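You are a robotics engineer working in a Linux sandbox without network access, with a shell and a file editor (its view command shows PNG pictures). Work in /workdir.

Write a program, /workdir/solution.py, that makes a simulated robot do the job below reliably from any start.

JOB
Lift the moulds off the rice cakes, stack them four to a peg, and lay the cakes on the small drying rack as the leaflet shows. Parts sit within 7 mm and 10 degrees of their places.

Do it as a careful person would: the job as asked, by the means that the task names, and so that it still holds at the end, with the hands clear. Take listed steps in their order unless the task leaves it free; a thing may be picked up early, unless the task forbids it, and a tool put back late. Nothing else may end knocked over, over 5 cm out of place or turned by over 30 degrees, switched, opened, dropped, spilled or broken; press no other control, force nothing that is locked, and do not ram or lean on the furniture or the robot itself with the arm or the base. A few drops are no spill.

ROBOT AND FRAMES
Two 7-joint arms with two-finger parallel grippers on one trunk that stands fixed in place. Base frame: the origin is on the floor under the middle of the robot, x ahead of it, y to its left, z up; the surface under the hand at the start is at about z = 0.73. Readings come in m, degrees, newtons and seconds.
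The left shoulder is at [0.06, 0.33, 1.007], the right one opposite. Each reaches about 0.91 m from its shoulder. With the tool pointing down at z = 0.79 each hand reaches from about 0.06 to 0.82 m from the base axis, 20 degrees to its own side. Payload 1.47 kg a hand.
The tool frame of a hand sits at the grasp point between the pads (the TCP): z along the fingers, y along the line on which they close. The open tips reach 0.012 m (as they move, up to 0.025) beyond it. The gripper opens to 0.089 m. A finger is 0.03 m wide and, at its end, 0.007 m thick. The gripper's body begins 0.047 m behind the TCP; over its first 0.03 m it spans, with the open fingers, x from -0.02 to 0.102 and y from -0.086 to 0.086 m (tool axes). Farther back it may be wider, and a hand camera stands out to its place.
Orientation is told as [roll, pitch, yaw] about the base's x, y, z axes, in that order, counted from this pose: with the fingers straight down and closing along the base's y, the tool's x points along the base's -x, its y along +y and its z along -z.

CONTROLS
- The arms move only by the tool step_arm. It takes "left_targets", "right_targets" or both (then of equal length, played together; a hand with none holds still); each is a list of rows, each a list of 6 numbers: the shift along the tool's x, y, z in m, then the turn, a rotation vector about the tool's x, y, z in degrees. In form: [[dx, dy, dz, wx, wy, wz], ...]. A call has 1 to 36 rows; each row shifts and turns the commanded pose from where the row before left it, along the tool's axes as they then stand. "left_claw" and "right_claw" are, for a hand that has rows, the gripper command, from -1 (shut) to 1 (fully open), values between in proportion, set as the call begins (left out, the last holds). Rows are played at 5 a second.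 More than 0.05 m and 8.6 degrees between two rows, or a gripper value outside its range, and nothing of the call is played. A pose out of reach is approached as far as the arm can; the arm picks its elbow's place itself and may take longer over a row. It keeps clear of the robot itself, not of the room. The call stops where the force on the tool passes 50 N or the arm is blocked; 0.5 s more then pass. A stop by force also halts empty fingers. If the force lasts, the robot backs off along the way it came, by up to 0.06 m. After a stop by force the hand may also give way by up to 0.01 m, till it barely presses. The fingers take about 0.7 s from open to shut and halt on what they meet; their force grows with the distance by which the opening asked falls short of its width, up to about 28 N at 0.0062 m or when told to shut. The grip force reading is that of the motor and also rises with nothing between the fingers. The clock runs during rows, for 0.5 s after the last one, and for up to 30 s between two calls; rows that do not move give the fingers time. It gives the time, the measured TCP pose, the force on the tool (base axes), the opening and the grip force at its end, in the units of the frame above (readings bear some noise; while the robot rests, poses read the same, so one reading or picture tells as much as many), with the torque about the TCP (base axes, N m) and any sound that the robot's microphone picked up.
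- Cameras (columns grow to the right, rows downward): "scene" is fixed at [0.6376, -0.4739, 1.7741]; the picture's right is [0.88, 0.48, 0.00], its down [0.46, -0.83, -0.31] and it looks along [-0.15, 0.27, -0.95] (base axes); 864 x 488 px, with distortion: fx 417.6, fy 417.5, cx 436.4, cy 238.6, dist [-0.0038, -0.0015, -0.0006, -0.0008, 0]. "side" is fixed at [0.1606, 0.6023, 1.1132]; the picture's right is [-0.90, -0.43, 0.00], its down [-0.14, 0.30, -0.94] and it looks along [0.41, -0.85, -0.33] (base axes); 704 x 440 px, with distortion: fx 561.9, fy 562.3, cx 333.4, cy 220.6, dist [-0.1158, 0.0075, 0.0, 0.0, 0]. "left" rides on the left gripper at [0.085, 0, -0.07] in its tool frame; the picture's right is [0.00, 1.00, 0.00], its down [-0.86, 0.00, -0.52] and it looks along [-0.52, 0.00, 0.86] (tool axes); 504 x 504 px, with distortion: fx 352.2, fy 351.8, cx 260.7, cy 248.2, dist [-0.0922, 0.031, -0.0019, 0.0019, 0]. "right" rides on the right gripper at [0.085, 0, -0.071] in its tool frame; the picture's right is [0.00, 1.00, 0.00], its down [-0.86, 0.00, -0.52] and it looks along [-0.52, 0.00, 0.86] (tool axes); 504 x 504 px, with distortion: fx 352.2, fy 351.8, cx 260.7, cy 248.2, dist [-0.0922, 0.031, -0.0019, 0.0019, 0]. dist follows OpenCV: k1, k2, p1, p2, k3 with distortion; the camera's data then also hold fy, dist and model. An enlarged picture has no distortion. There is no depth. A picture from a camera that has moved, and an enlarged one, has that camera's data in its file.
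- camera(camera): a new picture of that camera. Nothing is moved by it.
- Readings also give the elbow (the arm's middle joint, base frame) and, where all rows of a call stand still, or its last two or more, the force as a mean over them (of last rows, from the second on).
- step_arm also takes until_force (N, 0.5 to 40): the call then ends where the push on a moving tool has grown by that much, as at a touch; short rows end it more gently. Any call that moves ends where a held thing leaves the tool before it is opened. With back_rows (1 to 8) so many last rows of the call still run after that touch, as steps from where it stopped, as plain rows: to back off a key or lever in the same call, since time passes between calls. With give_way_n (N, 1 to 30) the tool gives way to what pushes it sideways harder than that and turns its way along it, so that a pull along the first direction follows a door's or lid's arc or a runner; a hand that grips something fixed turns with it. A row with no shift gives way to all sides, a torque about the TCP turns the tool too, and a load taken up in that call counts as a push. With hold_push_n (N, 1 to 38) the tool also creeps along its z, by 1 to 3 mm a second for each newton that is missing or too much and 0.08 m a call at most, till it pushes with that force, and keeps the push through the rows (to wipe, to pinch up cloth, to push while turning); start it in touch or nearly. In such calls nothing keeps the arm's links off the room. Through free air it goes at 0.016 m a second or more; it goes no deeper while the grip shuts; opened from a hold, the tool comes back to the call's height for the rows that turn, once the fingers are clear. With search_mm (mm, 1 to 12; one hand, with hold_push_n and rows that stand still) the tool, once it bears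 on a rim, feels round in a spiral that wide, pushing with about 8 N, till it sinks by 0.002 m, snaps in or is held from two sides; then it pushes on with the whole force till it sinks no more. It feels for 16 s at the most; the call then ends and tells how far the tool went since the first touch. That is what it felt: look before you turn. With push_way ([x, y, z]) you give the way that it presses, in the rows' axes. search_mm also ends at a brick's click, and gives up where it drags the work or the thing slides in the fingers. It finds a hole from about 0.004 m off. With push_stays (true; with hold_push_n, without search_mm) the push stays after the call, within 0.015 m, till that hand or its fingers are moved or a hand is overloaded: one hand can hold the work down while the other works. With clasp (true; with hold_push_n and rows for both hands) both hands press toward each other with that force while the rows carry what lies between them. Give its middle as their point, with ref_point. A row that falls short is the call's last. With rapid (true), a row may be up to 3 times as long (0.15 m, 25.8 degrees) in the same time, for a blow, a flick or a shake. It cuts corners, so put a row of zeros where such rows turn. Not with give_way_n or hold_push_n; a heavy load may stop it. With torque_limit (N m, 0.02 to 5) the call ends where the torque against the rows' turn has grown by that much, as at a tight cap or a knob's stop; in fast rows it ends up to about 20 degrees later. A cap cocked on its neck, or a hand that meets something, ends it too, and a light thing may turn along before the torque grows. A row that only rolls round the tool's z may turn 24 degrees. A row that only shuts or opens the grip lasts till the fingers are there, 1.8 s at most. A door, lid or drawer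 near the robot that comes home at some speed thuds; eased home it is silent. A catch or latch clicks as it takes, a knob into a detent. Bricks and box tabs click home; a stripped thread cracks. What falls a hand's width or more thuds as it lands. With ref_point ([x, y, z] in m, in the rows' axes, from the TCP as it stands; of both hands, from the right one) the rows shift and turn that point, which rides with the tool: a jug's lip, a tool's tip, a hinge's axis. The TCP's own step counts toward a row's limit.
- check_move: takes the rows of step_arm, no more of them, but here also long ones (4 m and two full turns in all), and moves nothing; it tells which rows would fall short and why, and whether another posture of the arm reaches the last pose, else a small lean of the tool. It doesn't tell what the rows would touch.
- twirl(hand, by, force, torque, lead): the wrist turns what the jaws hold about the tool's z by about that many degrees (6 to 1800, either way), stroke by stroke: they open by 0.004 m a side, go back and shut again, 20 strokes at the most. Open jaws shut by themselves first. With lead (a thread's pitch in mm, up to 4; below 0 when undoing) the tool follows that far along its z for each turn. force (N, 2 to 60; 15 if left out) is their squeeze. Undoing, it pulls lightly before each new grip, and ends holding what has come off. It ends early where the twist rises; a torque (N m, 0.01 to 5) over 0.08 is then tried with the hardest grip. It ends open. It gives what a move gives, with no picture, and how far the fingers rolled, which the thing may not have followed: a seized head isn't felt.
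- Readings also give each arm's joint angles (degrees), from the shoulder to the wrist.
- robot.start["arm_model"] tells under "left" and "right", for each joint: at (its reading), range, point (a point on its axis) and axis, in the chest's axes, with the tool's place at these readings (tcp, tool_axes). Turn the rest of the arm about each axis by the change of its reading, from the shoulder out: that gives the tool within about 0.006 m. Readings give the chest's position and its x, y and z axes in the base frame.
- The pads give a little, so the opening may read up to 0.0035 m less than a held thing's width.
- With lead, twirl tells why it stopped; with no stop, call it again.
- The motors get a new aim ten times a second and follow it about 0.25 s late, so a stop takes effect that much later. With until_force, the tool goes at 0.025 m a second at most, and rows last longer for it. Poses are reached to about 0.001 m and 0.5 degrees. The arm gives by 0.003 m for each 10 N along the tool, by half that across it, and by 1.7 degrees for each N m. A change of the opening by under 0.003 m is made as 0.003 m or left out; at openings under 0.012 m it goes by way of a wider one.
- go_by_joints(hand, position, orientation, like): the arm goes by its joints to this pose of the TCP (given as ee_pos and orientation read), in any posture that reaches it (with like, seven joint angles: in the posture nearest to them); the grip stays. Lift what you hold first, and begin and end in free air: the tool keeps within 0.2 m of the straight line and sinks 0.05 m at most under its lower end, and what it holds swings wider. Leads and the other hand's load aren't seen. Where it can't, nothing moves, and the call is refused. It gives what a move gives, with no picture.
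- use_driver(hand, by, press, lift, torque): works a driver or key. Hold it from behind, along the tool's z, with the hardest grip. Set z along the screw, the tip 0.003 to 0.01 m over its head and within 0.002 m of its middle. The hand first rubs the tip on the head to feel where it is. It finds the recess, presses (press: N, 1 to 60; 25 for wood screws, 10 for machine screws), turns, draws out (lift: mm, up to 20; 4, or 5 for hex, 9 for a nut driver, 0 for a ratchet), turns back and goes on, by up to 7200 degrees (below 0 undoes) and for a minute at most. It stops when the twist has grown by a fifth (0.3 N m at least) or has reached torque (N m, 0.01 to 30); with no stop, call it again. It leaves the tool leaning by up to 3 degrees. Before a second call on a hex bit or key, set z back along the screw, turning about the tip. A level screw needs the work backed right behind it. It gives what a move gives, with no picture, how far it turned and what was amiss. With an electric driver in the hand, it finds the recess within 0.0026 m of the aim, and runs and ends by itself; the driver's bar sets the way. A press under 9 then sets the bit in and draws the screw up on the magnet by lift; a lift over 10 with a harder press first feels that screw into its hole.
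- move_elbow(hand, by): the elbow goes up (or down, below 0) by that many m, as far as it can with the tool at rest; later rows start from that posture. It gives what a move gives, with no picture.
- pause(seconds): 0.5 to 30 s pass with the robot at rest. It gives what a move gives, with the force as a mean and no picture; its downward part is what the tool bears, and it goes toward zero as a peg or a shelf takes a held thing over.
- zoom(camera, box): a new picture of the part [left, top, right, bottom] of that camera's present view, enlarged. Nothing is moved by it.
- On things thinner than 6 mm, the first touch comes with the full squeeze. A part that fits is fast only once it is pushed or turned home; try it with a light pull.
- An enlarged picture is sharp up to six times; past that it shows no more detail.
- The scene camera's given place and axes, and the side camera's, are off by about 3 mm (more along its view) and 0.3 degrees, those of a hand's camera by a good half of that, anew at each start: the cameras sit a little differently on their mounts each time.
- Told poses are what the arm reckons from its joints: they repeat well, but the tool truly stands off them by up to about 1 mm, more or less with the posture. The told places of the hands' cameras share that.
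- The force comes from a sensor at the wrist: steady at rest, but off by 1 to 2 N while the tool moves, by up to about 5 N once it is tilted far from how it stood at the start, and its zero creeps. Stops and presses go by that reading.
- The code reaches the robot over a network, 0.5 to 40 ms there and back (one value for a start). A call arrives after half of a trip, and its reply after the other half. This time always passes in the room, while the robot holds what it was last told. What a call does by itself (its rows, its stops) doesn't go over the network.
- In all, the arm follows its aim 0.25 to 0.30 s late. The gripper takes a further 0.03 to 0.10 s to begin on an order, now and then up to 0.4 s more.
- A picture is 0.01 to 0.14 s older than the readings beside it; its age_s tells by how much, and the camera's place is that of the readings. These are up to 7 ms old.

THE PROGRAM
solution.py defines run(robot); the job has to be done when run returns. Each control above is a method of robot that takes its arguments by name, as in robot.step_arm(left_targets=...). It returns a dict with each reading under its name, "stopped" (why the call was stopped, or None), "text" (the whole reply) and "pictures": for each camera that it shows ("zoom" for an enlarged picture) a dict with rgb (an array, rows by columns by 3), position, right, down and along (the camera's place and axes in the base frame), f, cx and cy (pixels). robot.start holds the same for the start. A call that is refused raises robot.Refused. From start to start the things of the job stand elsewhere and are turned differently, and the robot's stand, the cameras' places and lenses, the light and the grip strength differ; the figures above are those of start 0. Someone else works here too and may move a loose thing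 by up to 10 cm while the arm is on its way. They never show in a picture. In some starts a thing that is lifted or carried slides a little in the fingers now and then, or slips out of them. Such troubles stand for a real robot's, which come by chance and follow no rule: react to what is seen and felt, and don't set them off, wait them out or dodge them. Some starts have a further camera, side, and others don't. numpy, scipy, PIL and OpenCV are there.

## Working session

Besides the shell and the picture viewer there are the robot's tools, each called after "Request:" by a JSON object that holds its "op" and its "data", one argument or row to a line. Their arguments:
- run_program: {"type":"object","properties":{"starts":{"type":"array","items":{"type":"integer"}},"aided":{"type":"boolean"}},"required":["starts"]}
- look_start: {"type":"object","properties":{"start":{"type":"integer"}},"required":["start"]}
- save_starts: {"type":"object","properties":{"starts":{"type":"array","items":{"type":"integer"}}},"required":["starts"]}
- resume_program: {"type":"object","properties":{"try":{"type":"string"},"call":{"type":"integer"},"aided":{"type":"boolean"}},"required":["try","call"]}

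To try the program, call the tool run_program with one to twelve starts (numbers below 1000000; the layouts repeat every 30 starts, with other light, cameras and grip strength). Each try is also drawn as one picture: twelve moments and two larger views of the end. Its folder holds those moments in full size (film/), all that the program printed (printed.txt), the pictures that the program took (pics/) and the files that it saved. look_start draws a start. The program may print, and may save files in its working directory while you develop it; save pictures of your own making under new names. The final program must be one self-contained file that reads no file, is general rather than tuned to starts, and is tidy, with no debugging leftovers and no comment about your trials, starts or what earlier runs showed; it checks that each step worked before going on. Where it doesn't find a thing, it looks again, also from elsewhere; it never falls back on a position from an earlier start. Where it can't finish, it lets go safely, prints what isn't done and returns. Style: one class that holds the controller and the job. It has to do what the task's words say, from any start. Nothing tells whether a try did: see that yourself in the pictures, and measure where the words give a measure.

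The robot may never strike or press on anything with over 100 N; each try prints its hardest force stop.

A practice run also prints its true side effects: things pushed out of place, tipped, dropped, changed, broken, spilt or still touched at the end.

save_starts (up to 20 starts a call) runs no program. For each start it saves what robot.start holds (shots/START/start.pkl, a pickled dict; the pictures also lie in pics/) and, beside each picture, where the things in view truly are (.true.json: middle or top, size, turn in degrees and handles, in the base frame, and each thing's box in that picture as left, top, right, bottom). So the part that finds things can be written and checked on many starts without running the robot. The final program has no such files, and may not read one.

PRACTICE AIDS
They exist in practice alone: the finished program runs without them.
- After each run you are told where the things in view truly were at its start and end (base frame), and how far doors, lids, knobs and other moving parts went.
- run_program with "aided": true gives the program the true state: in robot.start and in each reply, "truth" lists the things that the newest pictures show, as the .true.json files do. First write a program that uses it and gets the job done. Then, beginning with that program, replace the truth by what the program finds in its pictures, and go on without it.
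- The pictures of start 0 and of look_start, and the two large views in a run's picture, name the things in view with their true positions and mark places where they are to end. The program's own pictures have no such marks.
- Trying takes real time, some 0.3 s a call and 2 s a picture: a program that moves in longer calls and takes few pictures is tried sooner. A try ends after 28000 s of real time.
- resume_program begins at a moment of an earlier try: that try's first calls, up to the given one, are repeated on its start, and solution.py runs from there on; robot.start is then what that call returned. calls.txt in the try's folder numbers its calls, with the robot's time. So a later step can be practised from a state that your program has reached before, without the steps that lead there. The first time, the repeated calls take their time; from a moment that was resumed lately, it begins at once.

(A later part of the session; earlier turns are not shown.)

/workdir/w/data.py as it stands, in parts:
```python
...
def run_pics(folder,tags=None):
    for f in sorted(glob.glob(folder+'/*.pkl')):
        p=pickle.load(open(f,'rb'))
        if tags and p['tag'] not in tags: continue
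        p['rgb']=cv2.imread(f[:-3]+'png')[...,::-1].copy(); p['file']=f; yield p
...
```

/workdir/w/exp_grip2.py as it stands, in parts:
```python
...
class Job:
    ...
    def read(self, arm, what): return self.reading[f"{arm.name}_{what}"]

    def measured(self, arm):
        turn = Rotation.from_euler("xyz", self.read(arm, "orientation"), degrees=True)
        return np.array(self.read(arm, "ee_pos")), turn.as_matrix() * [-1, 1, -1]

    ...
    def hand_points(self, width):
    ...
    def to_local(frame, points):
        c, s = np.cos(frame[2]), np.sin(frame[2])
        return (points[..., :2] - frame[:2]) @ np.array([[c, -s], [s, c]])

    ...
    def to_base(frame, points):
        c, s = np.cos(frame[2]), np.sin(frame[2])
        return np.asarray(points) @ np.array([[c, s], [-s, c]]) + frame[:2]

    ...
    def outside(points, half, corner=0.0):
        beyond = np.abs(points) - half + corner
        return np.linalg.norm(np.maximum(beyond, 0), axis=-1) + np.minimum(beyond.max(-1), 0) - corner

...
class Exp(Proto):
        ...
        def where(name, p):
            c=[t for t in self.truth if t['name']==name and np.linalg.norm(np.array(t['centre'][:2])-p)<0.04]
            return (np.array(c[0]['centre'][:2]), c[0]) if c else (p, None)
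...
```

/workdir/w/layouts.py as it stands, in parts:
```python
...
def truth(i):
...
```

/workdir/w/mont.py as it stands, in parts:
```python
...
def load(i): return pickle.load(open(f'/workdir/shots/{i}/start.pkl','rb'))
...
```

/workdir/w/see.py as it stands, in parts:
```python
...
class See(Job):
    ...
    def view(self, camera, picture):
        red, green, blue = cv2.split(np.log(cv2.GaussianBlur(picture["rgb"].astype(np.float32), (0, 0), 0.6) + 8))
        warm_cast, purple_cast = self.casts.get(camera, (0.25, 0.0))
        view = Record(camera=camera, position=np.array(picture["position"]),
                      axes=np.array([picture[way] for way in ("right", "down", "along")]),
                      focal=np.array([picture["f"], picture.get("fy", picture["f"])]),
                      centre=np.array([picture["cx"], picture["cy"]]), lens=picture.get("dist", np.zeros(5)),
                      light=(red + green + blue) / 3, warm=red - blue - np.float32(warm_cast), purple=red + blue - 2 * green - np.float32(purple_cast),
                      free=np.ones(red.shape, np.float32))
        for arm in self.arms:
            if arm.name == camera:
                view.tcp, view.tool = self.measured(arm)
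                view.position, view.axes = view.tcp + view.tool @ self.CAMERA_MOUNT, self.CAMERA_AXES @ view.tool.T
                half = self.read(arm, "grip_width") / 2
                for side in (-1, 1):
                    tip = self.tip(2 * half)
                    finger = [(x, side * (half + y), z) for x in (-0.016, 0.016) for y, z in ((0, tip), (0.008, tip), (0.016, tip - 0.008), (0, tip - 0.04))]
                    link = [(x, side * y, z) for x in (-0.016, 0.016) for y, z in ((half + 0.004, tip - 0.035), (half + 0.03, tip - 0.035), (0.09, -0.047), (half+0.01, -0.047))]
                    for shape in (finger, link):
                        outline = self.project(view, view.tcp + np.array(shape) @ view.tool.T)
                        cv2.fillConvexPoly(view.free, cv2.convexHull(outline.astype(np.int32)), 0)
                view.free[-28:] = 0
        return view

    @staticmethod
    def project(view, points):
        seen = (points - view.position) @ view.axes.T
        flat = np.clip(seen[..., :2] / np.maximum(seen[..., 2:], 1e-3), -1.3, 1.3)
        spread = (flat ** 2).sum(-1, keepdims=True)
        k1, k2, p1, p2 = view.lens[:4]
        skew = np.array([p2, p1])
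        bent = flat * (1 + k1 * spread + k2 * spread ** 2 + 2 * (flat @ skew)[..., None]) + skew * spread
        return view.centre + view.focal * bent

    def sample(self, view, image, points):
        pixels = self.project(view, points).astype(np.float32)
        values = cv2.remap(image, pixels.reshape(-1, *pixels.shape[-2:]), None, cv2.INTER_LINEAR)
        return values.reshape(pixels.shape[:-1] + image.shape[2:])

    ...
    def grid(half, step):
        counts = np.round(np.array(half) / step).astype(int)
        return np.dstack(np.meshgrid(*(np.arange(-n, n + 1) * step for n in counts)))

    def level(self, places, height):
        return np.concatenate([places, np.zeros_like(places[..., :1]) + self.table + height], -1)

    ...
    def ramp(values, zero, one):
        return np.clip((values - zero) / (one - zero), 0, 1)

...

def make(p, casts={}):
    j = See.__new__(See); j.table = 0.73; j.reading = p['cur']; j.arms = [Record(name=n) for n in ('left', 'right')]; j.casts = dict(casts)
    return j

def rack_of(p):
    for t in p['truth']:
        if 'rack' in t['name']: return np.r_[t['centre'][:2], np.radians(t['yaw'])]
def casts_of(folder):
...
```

View /workdir/w/a.png

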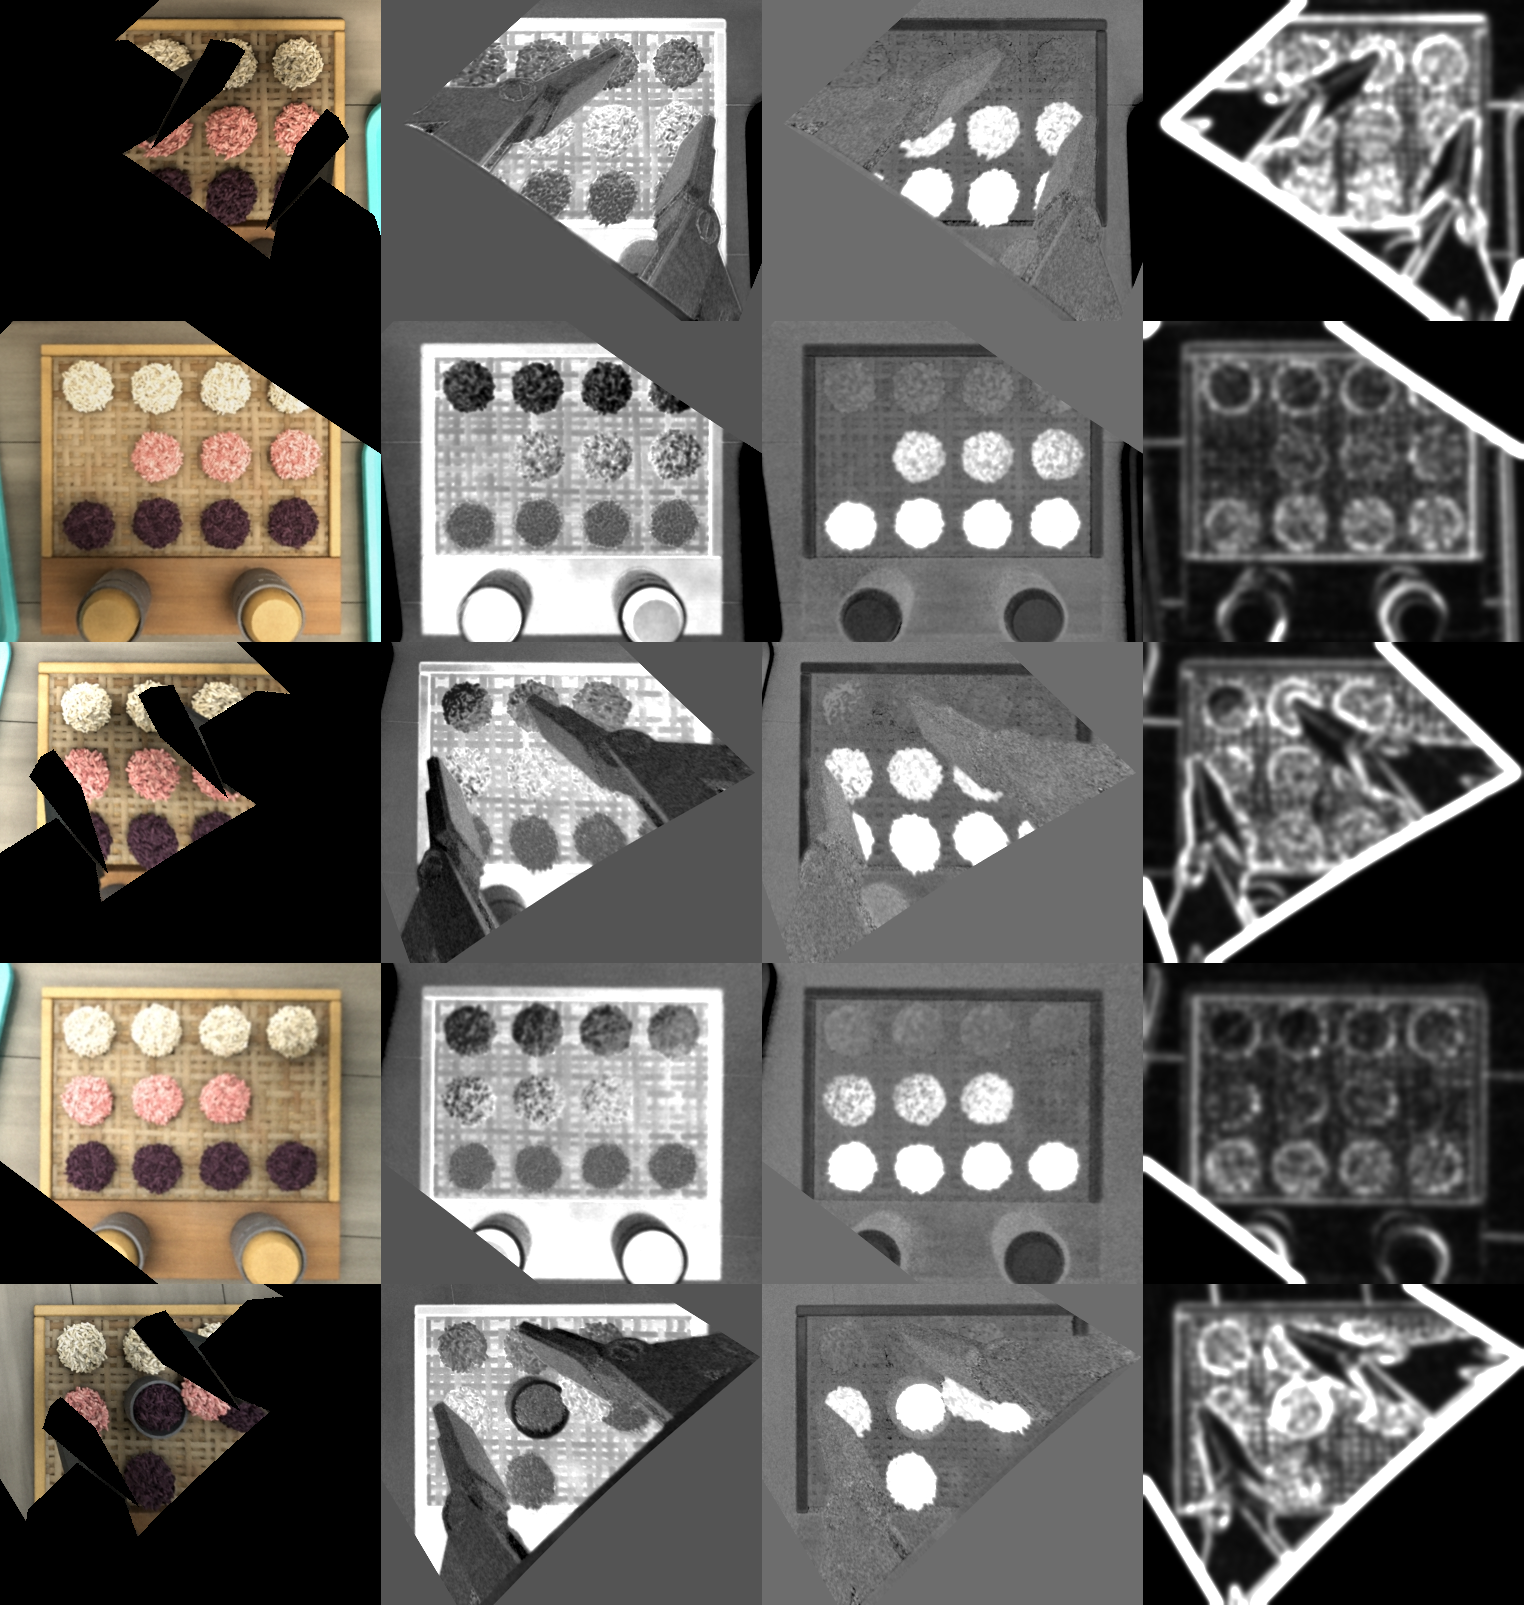

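```bash
cd /workdir; python - <<'E'
s=open('w/see.py').read()
old=s[s.index("                half = self.read(arm, \"grip_width\") / 2"):s.index("        return view\n")]
new='''                hand = self.hand_points(self.read(arm, "grip_width"))
                for side in (-1, 1):
                    finger = hand[(side * hand[:, 1] > 0.01) & (hand[:, 2] > -0.045) & (np.abs(hand[:, 0]) < 0.016)]
                    link = [(x, side * y, z) for x in (-0.017, 0.017) for y, z in ((side * finger[0, 1], -0.012), (side * finger[0, 1] + 0.025, -0.012), (0.09, -0.047), (0.02, -0.047))]
                    for shape in (finger, link):
                        self.hide(view, view.tcp + np.array(shape) @ view.tool.T)
                view.free[-28:] = 0
'''
s=s.replace(old,new)
s=s.replace('''    @staticmethod
    def project(''','''    def hide(self, view, points):
        outline = cv2.convexHull(self.project(view, points).reshape(-1, 2).astype(np.int32))
        cv2.fillConvexPoly(view.free, outline, 0)
        cv2.polylines(view.free, [outline], True, 0, 7)

    @staticmethod
    def project(''')
s=s.replace('''
def make(''','''
    CIRCLE = np.array([(np.cos(a), np.sin(a)) for a in np.radians(np.arange(0, 360, 6))])
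    SCATTER = np.random.default_rng(0).normal(size=(300, 5))

    def best_fit(self, score, guess, spread, rounds=6):
        guess, spread = np.array(guess, float), np.array(spread, float)
        for _ in range(rounds):
            tries = guess + spread * self.SCATTER[:60 * len(guess), :len(guess)]
            best = tries[np.argsort(score(tries))[-10:]]
            guess, spread = best.mean(0), best.std(0) + 0.25 * spread
        return guess

    def support(self, place):
        local = self.to_local(self.rack, place)
        if self.outside(local, self.RACK_HALF) < 0:
            return self.MAT_TOP if self.outside(local - self.MAT_MIDDLE, self.MAT_HALF) < 0 else self.FRAME_TOP
        return self.TRAY_FLOOR * any(self.outside(self.to_local(tray, place), self.TRAY_HALF) < 0 for tray in self.trays)

    def outline(self, view, places, radii, low, high):
        """Points on the outlines of upright cylinders, by place, radius and direction."""
        facing = (view.position[:2] - places) @ self.CIRCLE.T > 0
        flat = places[:, None, None] + np.array(radii)[:, None, None] * self.CIRCLE
        return self.level(flat, np.where(facing, low, high)[:, None, :, None])

    def contrast(self, view, image, inner, outer):
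        seen = np.minimum(self.sample(view, view.free, inner).min(1), self.sample(view, view.free, outer).min(1)) > 0.99
        return self.sample(view, image, inner).mean(1) - self.sample(view, image, outer).mean(1), seen

    def tints(self, view):
        neutral = self.ramp(np.abs(view.purple), 0.25, 0.12)
        return {"dyed": self.ramp(view.purple, 0.08, 0.25),
                "white": neutral * self.ramp(view.warm, 0.3, 0.05) * self.ramp(view.warm, -0.6, -0.2) + view.light,
                "mould": neutral * self.ramp(view.warm, 0.02, -0.08) * self.ramp(view.warm, -0.65, -0.45)}

    def cake_contrast(self, view, tint, places, base):
        rims = self.outline(view, places, self.CAKE_RADIUS + np.array([-6, -4, -2, 0, 2, 4]) / 1000, base + 0.002, base + self.CAKE_HEIGHT - 0.002)
        return self.contrast(view, tint, rims[:, :3], rims[:, 3:])

    def mould_contrast(self, view, tint, places, base):
        top = base + self.MOULD_HEIGHT
        return self.contrast(view, tint, self.outline(view, places, self.MOULD_RADIUS - np.array([0.001, 0.002]), top, top),
                             self.outline(view, places, self.MOULD_RADIUS + np.array([0.001, 0.002]), base, top))

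    def cake_kind(self, view, place, base):
        top = self.level(place + np.array([0.005, 0.01, 0.015])[:, None, None] * self.CIRCLE, base + self.CAKE_HEIGHT)
        seen = self.sample(view, view.free, top) > 0.99
        warm, purple, light = (np.median(self.sample(view, image, top)[seen]) for image in (view.warm, view.purple, view.light))
        self.last = (warm, purple, light)
        if purple > 0.13:
            return "black" if purple - warm > 0.33 else "pink"
        return "white" if purple > -0.15 and -0.25 < warm < 0.2 else None

    def spots(self, view, tint, radii):
        step, frame = 0.002, np.r_[view.position[:2], 0]
        places = self.to_base(frame, self.grid(np.ones(2) * (view.position[2] - self.table) * 1.2, step))
        points = self.level(places, 0.02)
        seen = self.sample(view, view.free, points)
        values = self.sample(view, tint, points) * seen
        distance = np.linalg.norm(self.grid((0.04, 0.04), step), axis=-1)
        means, cover = [], 1
        for inner, outer in zip(radii, radii[1:]):
            band = ((distance >= inner) & (distance < outer)).astype(np.float32)
            share = cv2.filter2D(seen, -1, band / band.sum())
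            means.append(cv2.filter2D(values, -1, band / band.sum()) / (share + 1e-3))
            cover = np.minimum(cover, share)
        score = (means[0] - means[1]) * (cover > 0.5)
        return places[(score > 0.15) & (score == cv2.dilate(score, np.ones((17, 17))))]

    def parts_in(self, view):
        found = []
        for name, tint in self.tints(view).items():
            mould = name == "mould"
            measure = self.mould_contrast if mould else self.cake_contrast
            for spot in self.spots(view, tint, (0.0255, 0.0305, 0.037) if mould else (0.012, 0.025, 0.035)):
                base = self.support(spot)
                def score(places):
                    steps, seen = measure(view, tint, places, base)
                    return (np.clip(steps, -0.3, 1) * seen).sum(-1) / (seen.sum(-1) + 5)
                place = self.best_fit(score, spot, (0.003, 0.003), 4)
                steps, seen = measure(view, tint, place[None], base)
                if seen.mean() < 0.6: continue
                kind = "mould" if mould else self.cake_kind(view, place, base)
                found.append(Record(kind=kind, place=place, base=base, name=name, q=np.percentile(steps[seen], 25), mean=steps[seen].mean(), seen=seen.mean(), col=None if mould else self.last))
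        return found

def make(''')
open('w/see.py','w').write(s)
E
cat > w/t5.py <<'E'
import sys; sys.path.insert(0,'w')
from see import *; from data import *; import layouts, collections
res=[]
for s in (0,2,7):
    f=f'runs/008_start{s}'; casts,raw=casts_of(f); T=layouts.truth(s)
    trays=[]
    for sg in (1,-1):
        P=np.array([c for k,c in T['cakes'] if sg*(c[1]-T['rack'][1])>0]); trays.append(np.r_[P.mean(0),0])
    hidden=[(k,c) for k,c in T['cakes'][-2:]]+[('mould',c) for c in T['rings'][-3:]]
    for p in run_pics(f,['tray','hover','rack','after']):
        j=make(p,casts); v=j.view(p['hand'],p); j.trays=trays; j.rack=rack_of(p) if rack_of(p) is not None else T['rack']
        for peg in j.to_base(j.rack,j.PEGS): j.hide(v,j.level(peg+j.CIRCLE*.031,np.array([.018,.092])[:,None,None]*np.ones((2,60,1))) if 0 else np.vstack([j.level(peg+j.CIRCLE*.031,h) for h in (.018,.092)]))
        t0=time.time(); F=j.parts_in(v); dt=time.time()-t0
        tr=[('mould' if 'mould' in t['name'] else t['name'].split()[0],np.array(t['centre'][:2])) for t in p['truth'] if 'rack' not in t['name'] and t['centre'][2]<.76]
        for d in F:
            c=[(np.linalg.norm(d.place-q),k,q,h) for h,L in enumerate((tr,hidden)) for k,q in L if (k=='mould')==(d.name=='mould') and (k=='white')==(d.name=='white')]
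            e,k,q,h=min(c,key=lambda x:x[0]) if c else (1,None,0,0)
            res.append(dict(vars(d),s=s,file=p['file'],tag=p['tag'],err=e,true=k,hid=h,dist=np.linalg.norm(d.place-v.position[:2])/(v.position[2]-.74),d=d.place-q))
        for k,q in tr:
            pts=j.outline(v,q[None],[.03,.015],.003,.02)
            if j.sample(v,v.free,pts).mean()>.9 and np.linalg.norm(q-v.position[:2])<(v.position[2]-.74) and np.linalg.norm(j.to_base(j.rack,j.PEGS)-q,axis=1).min()>.02 and not any(np.linalg.norm(d.place-q)<.008 and d.kind==k for d in F): print('MISS',p['file'],k,q)
print(dt); pickle.dump(res,open('w/res.pkl','wb'))
E
cat > w/t6.py <<'E'
import pickle,numpy as np
np.set_printoptions(precision=2,suppress=True,linewidth=200)
R=pickle.load(open('w/res.pkl','rb'))
for n in ('dyed','white','mould'):
    G=[r for r in R if r['name']==n and r['err']<.008 and not r['hid']]; B=[r for r in R if r['name']==n and r['err']>.012 and r['kind'] and (n!='white' or r['kind']=='white') and (n!='dyed' or r['kind']!='white')]
    pc=lambda L,k,m=1:np.percentile([r[k]*m for r in L],[0,2,10,50,90,98,100]) if L else None
    print(n,len(G),'wrongkind',sum(r['kind']!=r['true'] for r in G),'q',pc(G,'q'),'mean',pc(G,'mean'),'err',pc(G,'err',1000)); print('   bad',len(B),'q',pc(B,'q'),'mean',pc(B,'mean'))
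    for r in sorted(G,key=lambda r:r['q'])[:4]+sorted(B,key=lambda r:-r['q'])[:5]+[r for r in G if r['kind']!=r['true']][:4]: print('     ',r['file'][9:],r['kind'],r['true'],r['place'],*[f"{k}={r[k]:.2f}" for k in('q','mean','seen','dist')],round(r['err']*1000),r['col'] and np.array(r['col']))
E
python w/t5.py | tail -20; python w/t6.py
```

```text
MISS runs/008_start0/048_hover.pkl pink [ 0.533 -0.43 ]
MISS runs/008_start7/058_hover.pkl black [0.644 0.227]
1.7483973503112793
dyed 214 wrongkind 0 q [0.   0.11 0.46 0.67 0.83 0.86 0.88] mean [0.48 0.51 0.62 0.8  0.88 0.9  0.92] err [0.56 0.71 1.23 2.56 4.46 5.58 6.56]
   bad 38 q [-0.01 -0.    0.    0.67  0.79  0.82  0.82] mean [0.04 0.07 0.13 0.77 0.87 0.88 0.89]
      start2/018_hover.pkl black black [0.6 0.1] q=0.00 mean=0.49 seen=1.00 dist=1.08 1 [0.01 0.57 4.35]
      start2/038_hover.pkl black black [0.5  0.16] q=0.00 mean=0.50 seen=1.00 dist=0.84 7 [-0.02  0.52  4.2 ]
      start7/082_after.pkl black black [ 0.58 -0.13] q=0.00 mean=0.51 seen=0.83 dist=0.74 3 [0.02 0.58 3.87]
      start7/023_hover.pkl black black [0.65 0.22] q=0.00 mean=0.55 seen=1.00 dist=0.85 5 [0.01 0.53 3.71]
      start2/108_rack.pkl black black [ 0.58 -0.1 ] q=0.82 mean=0.87 seen=1.00 dist=0.27 67 [0.03 0.6  4.3 ]
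      start0/067_after.pkl black black [ 0.61 -0.21] q=0.82 mean=0.89 seen=1.00 dist=0.19 70 [0.02 0.61 4.08]
      start2/077_after.pkl black black [ 0.58 -0.1 ] q=0.80 mean=0.88 seen=0.75 dist=0.11 67 [0.04 0.61 4.28]
      start0/108_rack.pkl black pink [ 0.61 -0.21] q=0.80 mean=0.87 seen=1.00 dist=0.13 65 [0.02 0.61 3.99]
      start2/067_after.pkl black black [ 0.59 -0.1 ] q=0.79 mean=0.87 seen=1.00 dist=0.26 68 [0.05 0.55 3.86]
white 130 wrongkind 0 q [0.31 0.36 0.42 0.76 0.92 0.98 1.05] mean [0.48 0.53 0.65 0.95 1.08 1.14 1.19] err [0.04 0.32 0.99 2.75 4.91 6.35 7.38]
   bad 1004 q [-0.76 -0.13 -0.02  0.    0.03  0.07  0.91] mean [-0.04  0.05  0.1   0.18  0.34  0.44  1.13]
      start7/012_after.pkl white white [ 0.56 -0.44] q=0.31 mean=0.48 seen=1.00 dist=1.39 7 [ 0.09 -0.01  5.02]
      start2/002_tray.pkl white white [0.51 0.09] q=0.34 mean=0.50 seen=1.00 dist=0.08 7 [ 0.02 -0.01  5.44]
      start2/006_tray.pkl white white [ 0.53 -0.51] q=0.35 mean=0.51 seen=1.00 dist=0.05 5 [ 0.06 -0.    5.39]
      start7/005_tray.pkl white white [ 0.56 -0.46] q=0.36 mean=0.65 seen=1.00 dist=0.19 6 [ 0.08 -0.01  5.06]
      start7/102_after.pkl white white [ 0.51 -0.09] q=0.91 mean=1.13 seen=1.00 dist=0.27 69 [0.06 0.01 5.27]
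      start7/108_rack.pkl white white [ 0.51 -0.08] q=0.78 mean=1.06 seen=1.00 dist=0.30 70 [0.02 0.03 5.45]
      start0/067_after.pkl white white [ 0.72 -0.36] q=0.22 mean=0.37 seen=0.62 dist=0.89 131 [-0.01 -0.    4.9 ]
      start7/088_hover.pkl white white [ 0.67 -0.36] q=0.19 mean=0.44 seen=0.80 dist=0.96 147 [-0.    0.02  4.87]
      start0/053_hover.pkl white white [ 0.72 -0.31] q=0.14 mean=0.54 seen=0.60 dist=0.54 163 [ 0.17 -0.02  5.19]
mould 91 wrongkind 0 q [0.51 0.68 0.82 0.98 1.   1.   1.  ] mean [0.74 0.77 0.86 0.97 0.99 1.   1.  ] err [0.18 0.33 0.81 1.93 3.48 5.09 6.44]
   bad 248 q [-0.5  -0.06 -0.    0.    0.02  0.05  0.17] mean [0.04 0.06 0.13 0.25 0.36 0.5  0.58]
      start7/072_after.pkl mould mould [ 0.58 -0.13] q=0.51 mean=0.74 seen=1.00 dist=0.20 3 None
      start7/012_after.pkl mould mould [ 0.57 -0.45] q=0.56 mean=0.77 seen=1.00 dist=1.39 6 None
      start0/006_tray.pkl mould mould [ 0.62 -0.44] q=0.71 mean=0.86 seen=0.82 dist=0.00 1 None
      start2/002_tray.pkl mould mould [0.51 0.08] q=0.75 mean=0.80 seen=1.00 dist=0.10 2 None
      start0/002_tray.pkl mould mould [ 0.34 -0.01] q=0.17 mean=0.53 seen=0.60 dist=0.91 234 None
      start2/058_hover.pkl mould mould [0.46 0.16] q=0.12 mean=0.30 seen=1.00 dist=0.97 354 None
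      start7/007_rack.pkl mould mould [ 0.19 -0.4 ] q=0.12 mean=0.18 seen=0.68 dist=1.13 374 None
      start0/023_hover.pkl mould mould [0.57 0.07] q=0.08 mean=0.46 seen=0.62 dist=0.72 80 None
      start0/103_hover.pkl mould mould [0.33 0.13] q=0.07 mean=0.31 seen=0.68 dist=0.96 428 None
```

```bash
cd /workdir; cat > w/t7.py <<'E'
import sys; sys.path.insert(0,'w')
from see import *
import collections
np.set_printoptions(precision=1,suppress=True,linewidth=200)
R=pickle.load(open('w/res.pkl','rb')); G=collections.defaultdict(list); rows=collections.defaultdict(list)
for r in R:
    if r['err']>.008 or r['hid'] or not r['kind'] or r['q']<.3: continue
    p=pickle.load(open(r['file'],'rb')); j=make(p); tcp,tool=j.measured(Record(name=p['hand']))
    ringed=r['name']!='mould' and any('mould' in t['name'] and np.linalg.norm(t['centre'][:2]-r['place'])<.01 for t in p['truth'])
    if ringed or r['name']=='mould' and r['base']>.01: continue
    cam=tcp+tool@j.CAMERA_MOUNT; ray=(r['place']-cam[:2])/(cam[2]-.73-r['base']-.012)
    rows[r['s'],p['hand']].append((r['name'],r['d']*1000,tool[:2,:2],ray,cam[2]-.745))
    if np.linalg.norm(r['place']-tcp[:2])<.012 and p['tag']!='tray': G[r['s'],p['hand'],r['name'],p['tag']].append(np.r_[r['d']@tool[:2,:2],r['d']]*1000)
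for k in sorted(G): print(k,len(G[k]),np.mean(G[k],0),np.std(G[k],0))
for k,L in rows.items():
    A=np.vstack([np.c_[T,np.eye(2),ray*(n=='mould'),ray*(n!='mould'),T*(h-.19)*10] for n,d,T,ray,h in L]); b=np.concatenate([l[1] for l in L])
    x=np.linalg.lstsq(np.vstack([A,np.eye(8)*.2]),np.r_[b,np.zeros(8)],rcond=None)[0]; print(k,len(L),'tool',x[:2],'world',x[2:4],'dz ring,cake',x[4:6],'rot/0.1m',x[6:],'rms',np.std(A@x-b).round(2),'raw',np.sqrt((b**2).mean()).round(2))
E
python w/t7.py
```

```text
(0, 'left', 'mould', 'hover') 1 [ 3.3 -0.5  2.2  2.7] [0. 0. 0. 0.]
(0, 'right', 'dyed', 'after') 5 [3.  0.5 1.9 0.8] [0.5 0.3 1.8 1.5]
(0, 'right', 'dyed', 'hover') 7 [2.5 0.4 1.4 0.9] [0.6 0.4 1.5 1.4]
(0, 'right', 'mould', 'hover') 4 [1.8 0.5 1.4 1.2] [0.4 0.1 0.1 0.4]
(0, 'right', 'white', 'after') 4 [ 2.8  0.1  2.3 -0.4] [0.4 0.4 0.3 1.7]
(0, 'right', 'white', 'hover') 4 [ 2.5  0.2  2.2 -0.3] [0.2 0.3 0.4 1.4]
(2, 'right', 'dyed', 'after') 5 [ 2.  -0.2  2.  -0.1] [0.9 0.8 1.  0.6]
(2, 'right', 'dyed', 'hover') 7 [ 1.2 -0.2  0.9  0.1] [0.7 0.6 0.6 1.1]
(2, 'right', 'mould', 'hover') 5 [-0.3 -0.5  0.   0.1] [0.2 0.6 0.3 0.8]
(2, 'right', 'white', 'after') 4 [ 1.2 -0.5 -0.1  1.1] [0.6 0.5 0.9 0.5]
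(2, 'right', 'white', 'hover') 4 [1.2 0.  0.1 1. ] [0.2 0.3 0.7 0.2]
(7, 'left', 'dyed', 'after') 1 [ 3.4 -0.2 -1.3 -3.3] [0. 0. 0. 0.]
(7, 'left', 'dyed', 'hover') 4 [ 3.2 -0.4  1.7 -2.2] [0.7 0.6 2.1 0.3]
(7, 'left', 'mould', 'hover') 3 [ 2.1 -0.7  1.9 -1.4] [0.6 0.1 0.4 0.6]
(7, 'right', 'dyed', 'after') 1 [ 3.9  0.1  1.7 -3.6] [0. 0. 0. 0.]
(7, 'right', 'dyed', 'hover') 3 [ 2.9  0.8  1.7 -1.3] [0.4 0.3 0.2 2.2]
(7, 'right', 'mould', 'hover') 2 [2.  0.6 1.6 1.4] [0.  0.  0.1 0.1]
(7, 'right', 'white', 'after') 2 [2.  0.1 1.7 0.2] [0.4 0.7 0.4 1.3]
(7, 'right', 'white', 'hover') 4 [3.  0.8 2.  0.7] [0.1 0.6 1.3 2. ]
(0, 'left') 19 tool [ 1.1 -0.3] world [-0.3 -0.1] dz ring,cake [-6.6 -6.6] rot/0.1m [0.6 0.6] rms 0.41 raw 2.52
(0, 'right') 96 tool [ 1.1 -0.1] world [ 0.2 -0.4] dz ring,cake [-1.7 -3.6] rot/0.1m [0.2 0.1] rms 0.77 raw 2.24
(2, 'left') 16 tool [ 3.7 -2. ] world [0.  0.3] dz ring,cake [ 0.4 -1.1] rot/0.1m [-2.2  0.5] rms 0.38 raw 1.77
(2, 'right') 99 tool [-0.7 -0.4] world [0.3 0.1] dz ring,cake [-1.4 -3.1] rot/0.1m [0.2 0. ] rms 0.92 raw 1.39
(7, 'left') 47 tool [ 1.  -0.6] world [ 0.  -0.2] dz ring,cake [-4.3 -4.2] rot/0.1m [ 0.5 -0.5] rms 0.78 raw 2.14
(7, 'right') 54 tool [1.4 0.2] world [ 0.4 -0.3] dz ring,cake [-3.6 -2.7] rot/0.1m [-0.5  0.4] rms 0.98 raw 2.24
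```

```bash
cd /workdir; python - <<'E'
s=open('w/see.py').read()
s=s.replace('''
def make(''','''
    def mould_edges(self, view, middles, axes, gap):
        """How well the picture's edges follow moulds with these middles and axes."""
        spokes = np.pad(self.CIRCLE, ((0, 0), (0, 1))) @ axes.swapaxes(1, 2)
        up = axes[:, None, :, 2] * self.MOULD_HEIGHT / 2
        facing = ((view.position - middles[:, None] - spokes * self.MOULD_RADIUS) * spokes).sum(-1) > 0
        inner = self.MOULD_RADIUS - 0.003
        colours = np.dstack([view.light, view.warm, view.purple]) 
        total = 0
        for radius, end in ((self.MOULD_RADIUS, up), (inner, up), (np.where(facing, self.MOULD_RADIUS, inner)[..., None], -up)):
            edge = middles[:, None] + end + radius * spokes
            step = self.sample(view, colours, edge + gap * spokes) - self.sample(view, colours, edge - gap * spokes)
            total += (np.tanh(np.linalg.norm(step, axis=-1) / 0.3) * self.sample(view, view.free, edge)).mean(-1)
        return total / 3

    def held_mould(self, view, expected, upright):
        def score(tries, gap):
            axes = view.tool @ Rotation.from_euler("y", tries[:, 3:], degrees=True).as_matrix() @ upright
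            return self.mould_edges(view, view.tcp + tries[:, :3] @ view.tool.T, axes, gap)
        rough = self.best_fit(lambda tries: score(tries, 0.001), np.r_[expected, 0], (0.003, 0.0015, 0.003, 8))
        fine = self.best_fit(lambda tries: score(tries, 0.0004), rough, (0.0007, 0.0005, 0.0007, 2), 4)
        return fine, score(fine[None], 0.0004)[0]

def make(''').replace("size=(300, 5)","size=(2000, 5)").replace("self.SCATTER[:60 * len(guess), :len(guess)]","self.SCATTER[:30 * len(guess) ** 2, :len(guess)]").replace("best_fit(self, score, guess, spread, rounds=6)","best_fit(self, score, guess, spread, rounds=6)")
open('w/see.py','w').write(s)
E
cat > w/t8.py <<'E'
import sys; sys.path.insert(0,'w')
from see import *; from data import *
np.set_printoptions(precision=1,suppress=True,linewidth=200)
for s in (0,2,7):
    f=f'runs/008_start{s}'; casts,raw=casts_of(f)
    for p in run_pics(f,['grip','carry']):
        if p['note']['kind']!='mould': continue
        j=make(p,casts); v=j.view(p['hand'],p)
        c=[(np.array(t['centre'])-v.tcp)@v.tool for t in p['truth'] if 'mould' in t['name']]; c=[x for x in c if np.linalg.norm(x)<.03]
        t0=time.time(); fit,q=j.held_mould(v,[0,0,.0165],v.tool.T)
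        print(s,p['file'][-13:-4],p['hand'][0],'tilt',round(p['cur'][p['hand']+'_orientation'][1]),fit[:3]*1000,fit[3:],round(q,2),(fit[:3]-c[0])*1000 if c else '',end=' | ' if p['tag']=='grip' else '\n')
print(time.time()-t0)
E
python w/t8.py
```

```text
0 /009_grip r tilt 0 [-0.4 -0.3 18.9] [-0.9] 0.65  | 0 010_carry r tilt 0 [-0.6 -0.4 18.8] [-1.2] 0.54 
0 /014_grip r tilt 0 [-1.5 -0.2 19.2] [-1.2] 0.58 [-1.2 -0.1  2.4] | 0 015_carry r tilt 0 [-1.6 -0.4 19.1] [-1.6] 0.51 [-0.5 -0.3  2.6]
0 /019_grip r tilt 0 [ 0.7 -0.2 18.8] [-0.8] 0.56 [-0.7  0.3  2.9] | 0 020_carry r tilt 0 [ 0.4 -0.4 18.9] [-1.3] 0.52 [-1.1 -0.4  2.8]
0 /024_grip r tilt 8 [-0.8 -0.3 20.7] [-1.2] 0.69 [-1.  -0.4  3.1] | 0 025_carry r tilt 8 [-0.4 -0.3 20.1] [-1.6] 0.58 [-0.3  0.1  1.8]
0 /029_grip r tilt 15 [-1.7 -0.2 23.7] [-2.5] 0.72  | 0 030_carry r tilt 15 [-1.  -0.4 22.8] [-1.6] 0.63 
0 /034_grip r tilt 15 [-7.4  1.1 28.3] [-12.3] 0.67 [-7.   1.5  7.7] | 0 035_carry r tilt 15 [-0.9 -0.4 22. ] [-1.5] 0.6 [-0.   0.6  2.4]
0 /039_grip r tilt 15 [-1.7 -0.2 23.2] [-2.2] 0.65  | 0 040_carry r tilt 15 [-0.9 -0.2 21.9] [-0.3] 0.64 
0 /044_grip l tilt 15 [-8.3 -1.3 32.1] [-13.5] 0.65 [-7.7 -1.8 13.1] | 0 045_carry l tilt 15 [-0.6  0.2 24.4] [-1.1] 0.62 [-0.1 -0.4  5.3]
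2 /009_grip r tilt 0 [-1.4 -0.5 18.2] [-1.1] 0.63  | 2 010_carry r tilt 0 [-1.4 -0.6 17.9] [-1.7] 0.52 
2 /014_grip r tilt 0 [-2.2 -0.4 17.9] [-0.9] 0.51 [-1.3  0.4  1.7] | 2 015_carry r tilt 0 [-2.2 -0.3 17.5] [-1.4] 0.45 [-1.3 -0.   0.4]
2 /019_grip r tilt 0 [-2.2 -0.4 17.7] [-1.] 0.59 [-2.2  0.2  2. ] | 2 020_carry r tilt 0 [-2.2 -0.3 17.4] [-1.9] 0.46 [-1.9 -0.4  1.9]
2 /024_grip r tilt 0 [-1.8 -0.5 17.9] [-1.4] 0.53 [-1.7 -0.3  2.1] | 2 025_carry r tilt 0 [-1.7 -0.6 17.6] [-1.3] 0.51 [-1.6 -0.   1.2]
2 /029_grip r tilt 15 [-3.8 -0.5 24.6] [-17.8] 0.63  | 2 030_carry r tilt 15 [-2.5 -0.6 21.4] [-1.5] 0.6 
2 /034_grip r tilt 15 [-3.5 -0.1 25.3] [-16.4] 0.55 [-2.1 -0.4  3.5] | 2 035_carry r tilt 15 [-2.2 -0.5 22. ] [-1.6] 0.59 [-0.8 -0.4  0.7]
2 /039_grip r tilt 15 [-9.5  0.9 27.7] [-15.1] 0.68 [-8.6  0.6  7.2] | 2 040_carry r tilt 15 [-1.7 -0.6 20.2] [-0.7] 0.64 [-0.7 -0.7  0.5]
2 /044_grip r tilt 15 [-6.5  0.6 27.4] [-11.8] 0.6  | 2 045_carry r tilt 15 [ 0.5 -0.5 20.4] [-0.4] 0.63 
7 /009_grip r tilt 0 [-0.5  0.5 19.6] [-1.] 0.65  | 7 010_carry r tilt 0 [-0.5  0.6 19.3] [-1.4] 0.52 
7 /014_grip r tilt 0 [ 0.   0.8 18.7] [-1.] 0.54 [0.2 0.5 2.1] | 7 015_carry r tilt 0 [-0.3  0.6 18.8] [-1.6] 0.54 [-0.2  1.2  2.4]
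7 /019_grip r tilt 15 [-1.5  0.6 23.9] [-3.] 0.72  | 7 020_carry r tilt 15 [-0.8  0.6 23. ] [-1.6] 0.58 
7 /024_grip l tilt 15 [-6.1  0.8 28.9] [-14.] 0.67 [-6.8 -0.2  9.7] | 7 025_carry l tilt 15 [ 1.2  0.  21.3] [-0.5] 0.61 [ 1.  -0.7  2.2]
7 /029_grip r tilt 15 [-1.3  0.5 26.3] [-18.] 0.58 [-0.5  0.3  4.4] | 7 030_carry r tilt 15 [ 0.1  0.6 23.1] [-1.9] 0.59 [0.1 0.4 2.1]
7 /034_grip l tilt 15 [-3.4 -1.3 27.8] [-31.4] 0.63 [-3.4 -1.5  7.9] | 7 035_carry l tilt 15 [ 0.8 -0.  21.5] [-0.4] 0.62 [ 0.6 -0.4  2.6]
7 /039_grip r tilt 15 [-0.3  0.6 23. ] [0.4] 0.67  | 7 040_carry r tilt 15 [-0.4  0.7 22.7] [-0.6] 0.67 
7 /044_grip l tilt 15 [-3.5 -0.2 25.9] [-32.] 0.61 [-2.  -1.5  5.8] | 7 045_carry l tilt 16 [-0.8  0.1 20.9] [-0.2] 0.54 [ 0.9 -0.3  0.9]
0.2738046646118164
```

```bash
cd /workdir; sed -i 's/^                view.position, view.axes = view.tcp + view.tool @ self.CAMERA_MOUNT.*$/                view.mount = (view.position - view.tcp) @ view.tool; view.dw = view.position - view.tcp - view.tool @ self.CAMERA_MOUNT/' w/see.py
python - <<'E'
import sys; sys.path.insert(0,'w')
from see import *; from data import *
np.set_printoptions(precision=1,suppress=True,linewidth=200)
for s in (0,2,7):
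  D={}
  for p in run_pics(f'runs/008_start{s}'):
    if p['tag']=='lost3': continue
    j=make(p); v=j.view(p['hand'],p); D.setdefault(p['hand'],[]).append(np.r_[v.mount,v.dw]*1000)
  for k in D: print(s,k,np.mean(D[k],0),np.std(D[k],0))
E
python w/t5.py >/dev/null; python w/t7.py; python w/t2.py | grep -v "^low" | cut -c1-420
```

```text
0 left [ 85.6  -0.2 -71.    0.2   0.5   1.1] [0.3 0.2 0.2 0.1 0.2 0.1]
0 right [ 86.   -0.5 -72.1   0.4   1.1   2.2] [0.6 0.6 0.2 0.2 0.2 0.2]
2 left [ 85.1  -0.1 -71.   -0.    0.3   1. ] [0.1 0.4 0.  0.3 0.2 0. ]
2 right [ 85.5  -0.4 -71.9   0.2   1.    2. ] [0.6 0.7 0.2 0.2 0.2 0.2]
7 left [ 85.    0.1 -71.2  -0.3   0.2   1.1] [0.2 0.2 0.2 0.2 0.2 0.2]
7 right [ 85.1  -0.5 -71.9  -0.6   0.7   1.9] [0.7 0.5 0.2 0.2 0.2 0.2]
(0, 'left', 'mould', 'hover') 1 [ 3.6 -0.7  2.2  3. ] [0. 0. 0. 0.]
(0, 'right', 'dyed', 'after') 5 [ 3.1 -0.3  1.8  2. ] [0.1 0.7 1.5 1.1]
(0, 'right', 'dyed', 'hover') 7 [2.6 0.1 1.5 1.6] [0.6 0.5 1.1 1.2]
(0, 'right', 'mould', 'hover') 4 [ 2.  -0.   1.2  1.7] [0.2 0.1 0.2 0.3]
(0, 'right', 'white', 'after') 4 [ 2.3 -1.4  2.   1.2] [0.5 0.4 0.5 1.4]
(0, 'right', 'white', 'hover') 4 [ 2.2 -1.1  2.2  1.3] [0.7 0.7 0.3 0.9]
(2, 'right', 'dyed', 'after') 5 [ 1.  -1.1  1.3  1. ] [0.6 0.8 0.8 0.3]
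(2, 'right', 'dyed', 'hover') 7 [ 1.1 -0.6  1.   0.6] [0.6 0.8 0.6 0.9]
(2, 'right', 'mould', 'hover') 5 [-0.8 -0.3  0.3  0.6] [0.6 1.1 0.8 1.1]
(2, 'right', 'white', 'after') 4 [ 0.7 -0.5 -0.3  1.6] [0.6 1.4 0.3 0.4]
(2, 'right', 'white', 'hover') 4 [0.9 0.4 0.4 1.3] [0.3 0.9 0.2 0.4]
(7, 'left', 'dyed', 'after') 1 [ 3.1  0.2 -1.5 -2.9] [0. 0. 0. 0.]
(7, 'left', 'dyed', 'hover') 4 [ 2.8 -0.1  1.3 -1.8] [0.7 0.7 1.9 0.3]
(7, 'left', 'mould', 'hover') 3 [ 1.6 -0.4  1.3 -1.1] [0.5 0.2 0.4 0.5]
(7, 'right', 'dyed', 'after') 1 [ 2.5  0.6  0.6 -2.5] [0. 0. 0. 0.]
(7, 'right', 'dyed', 'hover') 3 [ 1.5  0.6  0.5 -0.6] [0.3 0.6 0.2 1.6]
(7, 'right', 'mould', 'hover') 2 [ 1.3 -0.3  0.4  1.2] [0.2 0.1 0.3 0.1]
(7, 'right', 'white', 'after') 2 [ 0.8 -0.2  0.5  0.7] [0.8 0.  0.3 0.7]
(7, 'right', 'white', 'hover') 4 [2.2 0.4 1.1 1. ] [0.6 0.2 1.1 1.6]
(0, 'left') 19 tool [ 1.2 -0.2] world [-0.2  0.6] dz ring,cake [-5.6 -5.8] rot/0.1m [0.7 0.6] rms 0.4 raw 2.49
(0, 'right') 97 tool [ 0.9 -0.1] world [0.6 1. ] dz ring,cake [ 0.5 -1.9] rot/0.1m [ 0.3 -0.1] rms 0.69 raw 2.06
(2, 'left') 16 tool [ 2.9 -0. ] world [0.  0.7] dz ring,cake [ 1.5 -0.2] rot/0.1m [-1.3 -1.7] rms 0.32 raw 1.71
(2, 'right') 99 tool [-0.9 -0.2] world [0.6 1.1] dz ring,cake [ 0.3 -1.6] rot/0.1m [0.2 0.1] rms 0.91 raw 1.37
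(7, 'left') 45 tool [ 0.9 -0.4] world [-0.2 -0.2] dz ring,cake [-3.2 -3.5] rot/0.1m [ 0.5 -0.6] rms 0.78 raw 1.74
(7, 'right') 55 tool [0.8 0.5] world [-0.6  0.5] dz ring,cake [-0.8 -2.1] rot/0.1m [-0.1 -0. ] rms 0.84 raw 1.47
0 {'left': [[0.27000001072883606, -0.10999999940395355], [0.27000001072883606, -0.10999999940395355], [0.28999999165534973, -0.10999999940395355]], 'right': [[0.2800000011920929, -0.11999999731779099], [0.2800000011920929, -0.10999999940395355], [0.28999999165534973, -0.11999999731779099]]}
rack [2. 2.] 0.0 0.53 0.51 0.3
rack [2. 2.] 0.0 0.53 0.52 0.3
carry 010r(1.1,1.5) c0.72 2nd0.65 n20 | 015r(1.5,1.2) c0.75 2nd0.62 n13 | 020r(1.5,1.2) c0.70 2nd0.65 n20 | 025r(1.5,0.2) c0.72 2nd0.60 n15 | 030r(1.5,0.2) c0.71 2nd0.63 n19 | 035r(1.1,1.5) c0.74 2nd0.64 n22 | 040r(1.5,-0.8) c0.70 2nd0.64 n25 | 045l(1.1,2.5) c0.62 2nd0.67 n21 | 050r(1.7,0.7) c0.75 2nd0.64 n34 | 055r(1.9,1.3) c0.76 2nd0.62 n33 | 060r(1.2,0.7) c0.72 2nd0.73 n23 | 065r(0.8,1.3) c0.71 2nd0.63 n21 | 075r(
0.32585668563842773
2 {'left': [[0.10999999940395355, -0.09000000357627869], [0.10999999940395355, -0.09000000357627869], [0.11999999731779099, -0.09000000357627869]], 'right': [[0.14000000059604645, -0.10000000149011612], [0.14000000059604645, -0.09000000357627869], [0.1599999964237213, -0.11999999731779099]]}
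rack [-0.  -0.1] 0.5 0.45 0.48 0.3
rack [-0.  -0.1] 0.5 0.46 0.5 0.3
carry 010r(-0.4,-0.0) c0.69 2nd0.73 n21 | 015r(1.6,-1.1) c0.71 2nd0.61 n18 | 020r(1.6,-1.1) c0.72 2nd0.61 n18 | 025r(0.6,-0.1) c0.68 2nd0.74 n21 | 030r(0.6,-0.1) c0.68 2nd0.73 n18 | 035r(-0.4,-0.0) c0.69 2nd0.72 n20 | 040r(-0.3,1.0) c0.62 2nd0.78 n16 | 045r(0.7,0.9) c0.65 2nd0.75 n19 | 050r(0.4,1.4) c0.71 2nd0.72 n29 | 055r(-0.1,0.4) c0.70 2nd0.62 n27 | 060r(0.9,0.4) c0.72 2nd0.67 n16 | 065r(0.5,1.4) c0.74 2nd0.66 n2
0.3314666748046875
7 {'left': [[0.10999999940395355, -0.12999999523162842], [0.10999999940395355, -0.11999999731779099], [0.11999999731779099, -0.12999999523162842]], 'right': [[0.10000000149011612, -0.09000000357627869], [0.10000000149011612, -0.10000000149011612], [0.11999999731779099, -0.10999999940395355]]}
rack [ 0.  -0.3] 0.0 0.54 0.58 0.3
rack [ 1.  -0.1] 0.0 0.53 0.57 0.3
carry 010r(-0.2,-0.3) c0.74 2nd0.66 n19 | 015r(0.1,-0.4) c0.77 2nd0.70 n12 | 020r(1.3,0.1) c0.74 2nd0.70 n26 | 025l(1.7,-2.8) c0.63 2nd0.75 n18 | 030r(0.1,-0.7) c0.75 2nd0.73 n26 | 035l(0.9,-4.0) c0.58 2nd0.72 n19 | 040r(1.4,-0.9) c0.70 2nd0.73 n18 | 045l(-0.6,-2.5) c0.80 2nd0.69 n41 | 050r(-0.0,-1.3) c0.74 2nd0.68 n27 | 060l(0.4,-1.5) c0.77 2nd0.68 n32 | 065l(0.1,-2.3) c0.78 2nd0.65 n31 | 070l(0.5,-1.7) c0.75 2nd0.6
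0.33237552642822266
```

```bash
cd /workdir; cat > w/t9.py <<'E'
import sys; sys.path.insert(0,'w')
from see import *; from data import *
np.set_printoptions(precision=1,suppress=True,linewidth=250)
def count(j,v,peg):
    way=v.position[:2]-peg; heights=np.arange(0.0,0.12,0.0005)
    ang=np.arctan2(way[1],way[0])+np.radians([-20,-10,0,10,20]); flat=peg+j.MOULD_RADIUS*np.c_[np.cos(ang),np.sin(ang)]
    pts=j.level(np.repeat(flat[:,None],len(heights),1),heights[:,None])
    if j.sample(v,v.free,pts).mean()<.95: return None
    w=np.median(j.sample(v,v.warm,pts),0); g=j.ramp(w,.38,.22)
    slope=(np.linalg.norm(way)-j.MOULD_RADIUS)/(v.position[2]-j.table-0.05)
    return (g.sum()*.0005-.0035/slope)/.015, np.degrees(np.arctan(slope)), w[::12]
for s in (0,2,7):
    f=f'runs/008_start{s}'; casts,raw=casts_of(f); out=[]
    for p in run_pics(f,['after','rack']):
        j=make(p,casts); v=j.view(p['hand'],p); T=rack_of(p)
        for i,peg in enumerate(j.to_base(T,j.PEGS)):
            if p['note'] is None: n=0
            else: n=p['note']['stack'][i]+(p['note']['kind']=='mould' and np.allclose(p['note']['local'],j.PEGS[i]))
            r=count(j,v,peg)
            if r: out.append(f"{p['file'].split('/')[-1][:3]} n{n} {r[0]:.1f} {r[1]:.0f}d"); 
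            if r and p['file'].split('/')[-1][:3] in('017','108') and s!=7: print(n,r[2])
    print(s,' | '.join(out))
E
python w/t9.py
```

```text
1 [ 0.5  0.5  0.3  0.1  0.1 -0.1 -0.1  0.5  0.5  0.6  0.6  0.6  0.6  0.6  0.6  0.5  0.5  0.5  0.5  0.5]
4 [ 0.4  0.4  0.3  0.2  0.1  0.1  0.1  0.1  0.  -0.   0.   0.  -0.  -0.   0.3  0.5  0.6  0.6  0.5  0.5]
4 [ 0.4  0.4  0.3  0.3  0.3  0.2  0.2  0.1  0.1  0.1  0.   0.   0.1 -0.  -0.1  0.2  0.5  0.6  0.6  0.5]
0 007 n0 -0.8 17d | 007 n0 -0.5 17d | 012 n1 1.2 21d | 017 n1 1.1 21d | 022 n2 2.1 20d | 027 n2 2.1 15d | 032 n3 2.8 10d | 037 n3 3.5 10d | 042 n4 3.8 9d | 047 n4 4.2 10d | 052 n4 4.1 37d | 057 n4 3.9 38d | 062 n4 4.1 33d | 067 n4 3.3 5d | 108 n4 3.9 17d | 108 n4 3.9 17d
1 [ 0.4  0.5  0.4  0.5  0.3  0.  -0.  -0.1  0.3  0.5  0.5  0.6  0.5  0.5  0.5  0.5  0.5  0.5  0.5  0.5]
4 [ 0.5  0.4  0.4  0.4  0.3  0.2  0.1  0.1  0.1  0.1  0.1  0.1  0.1 -0.  -0.1  0.1  0.5  0.5  0.5  0.5]
4 [ 0.4  0.4  0.3  0.3  0.1  0.   0.   0.  -0.  -0.  -0.1 -0.1 -0.1 -0.1 -0.1  0.2  0.5  0.5  0.5  0.5]
2 007 n0 -0.8 16d | 007 n0 -0.8 16d | 012 n1 1.0 20d | 017 n1 1.0 20d | 022 n2 1.9 20d | 027 n2 2.0 20d | 032 n2 2.5 24d | 032 n3 2.9 10d | 037 n3 2.9 10d | 042 n4 3.8 10d | 047 n4 3.2 10d | 057 n4 3.4 13d | 062 n4 3.5 13d | 067 n4 2.9 5d | 108 n4 3.7 16d | 108 n4 4.3 16d
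7 007 n0 -0.8 17d | 007 n0 -0.8 17d | 012 n1 1.2 21d | 017 n1 1.3 20d | 022 n2 2.7 10d | 027 n2 2.6 10d | 032 n3 3.3 10d | 037 n3 3.5 10d | 042 n4 3.3 10d | 052 n4 6.0 -5d | 108 n4 4.4 17d | 108 n4 3.4 17d
```

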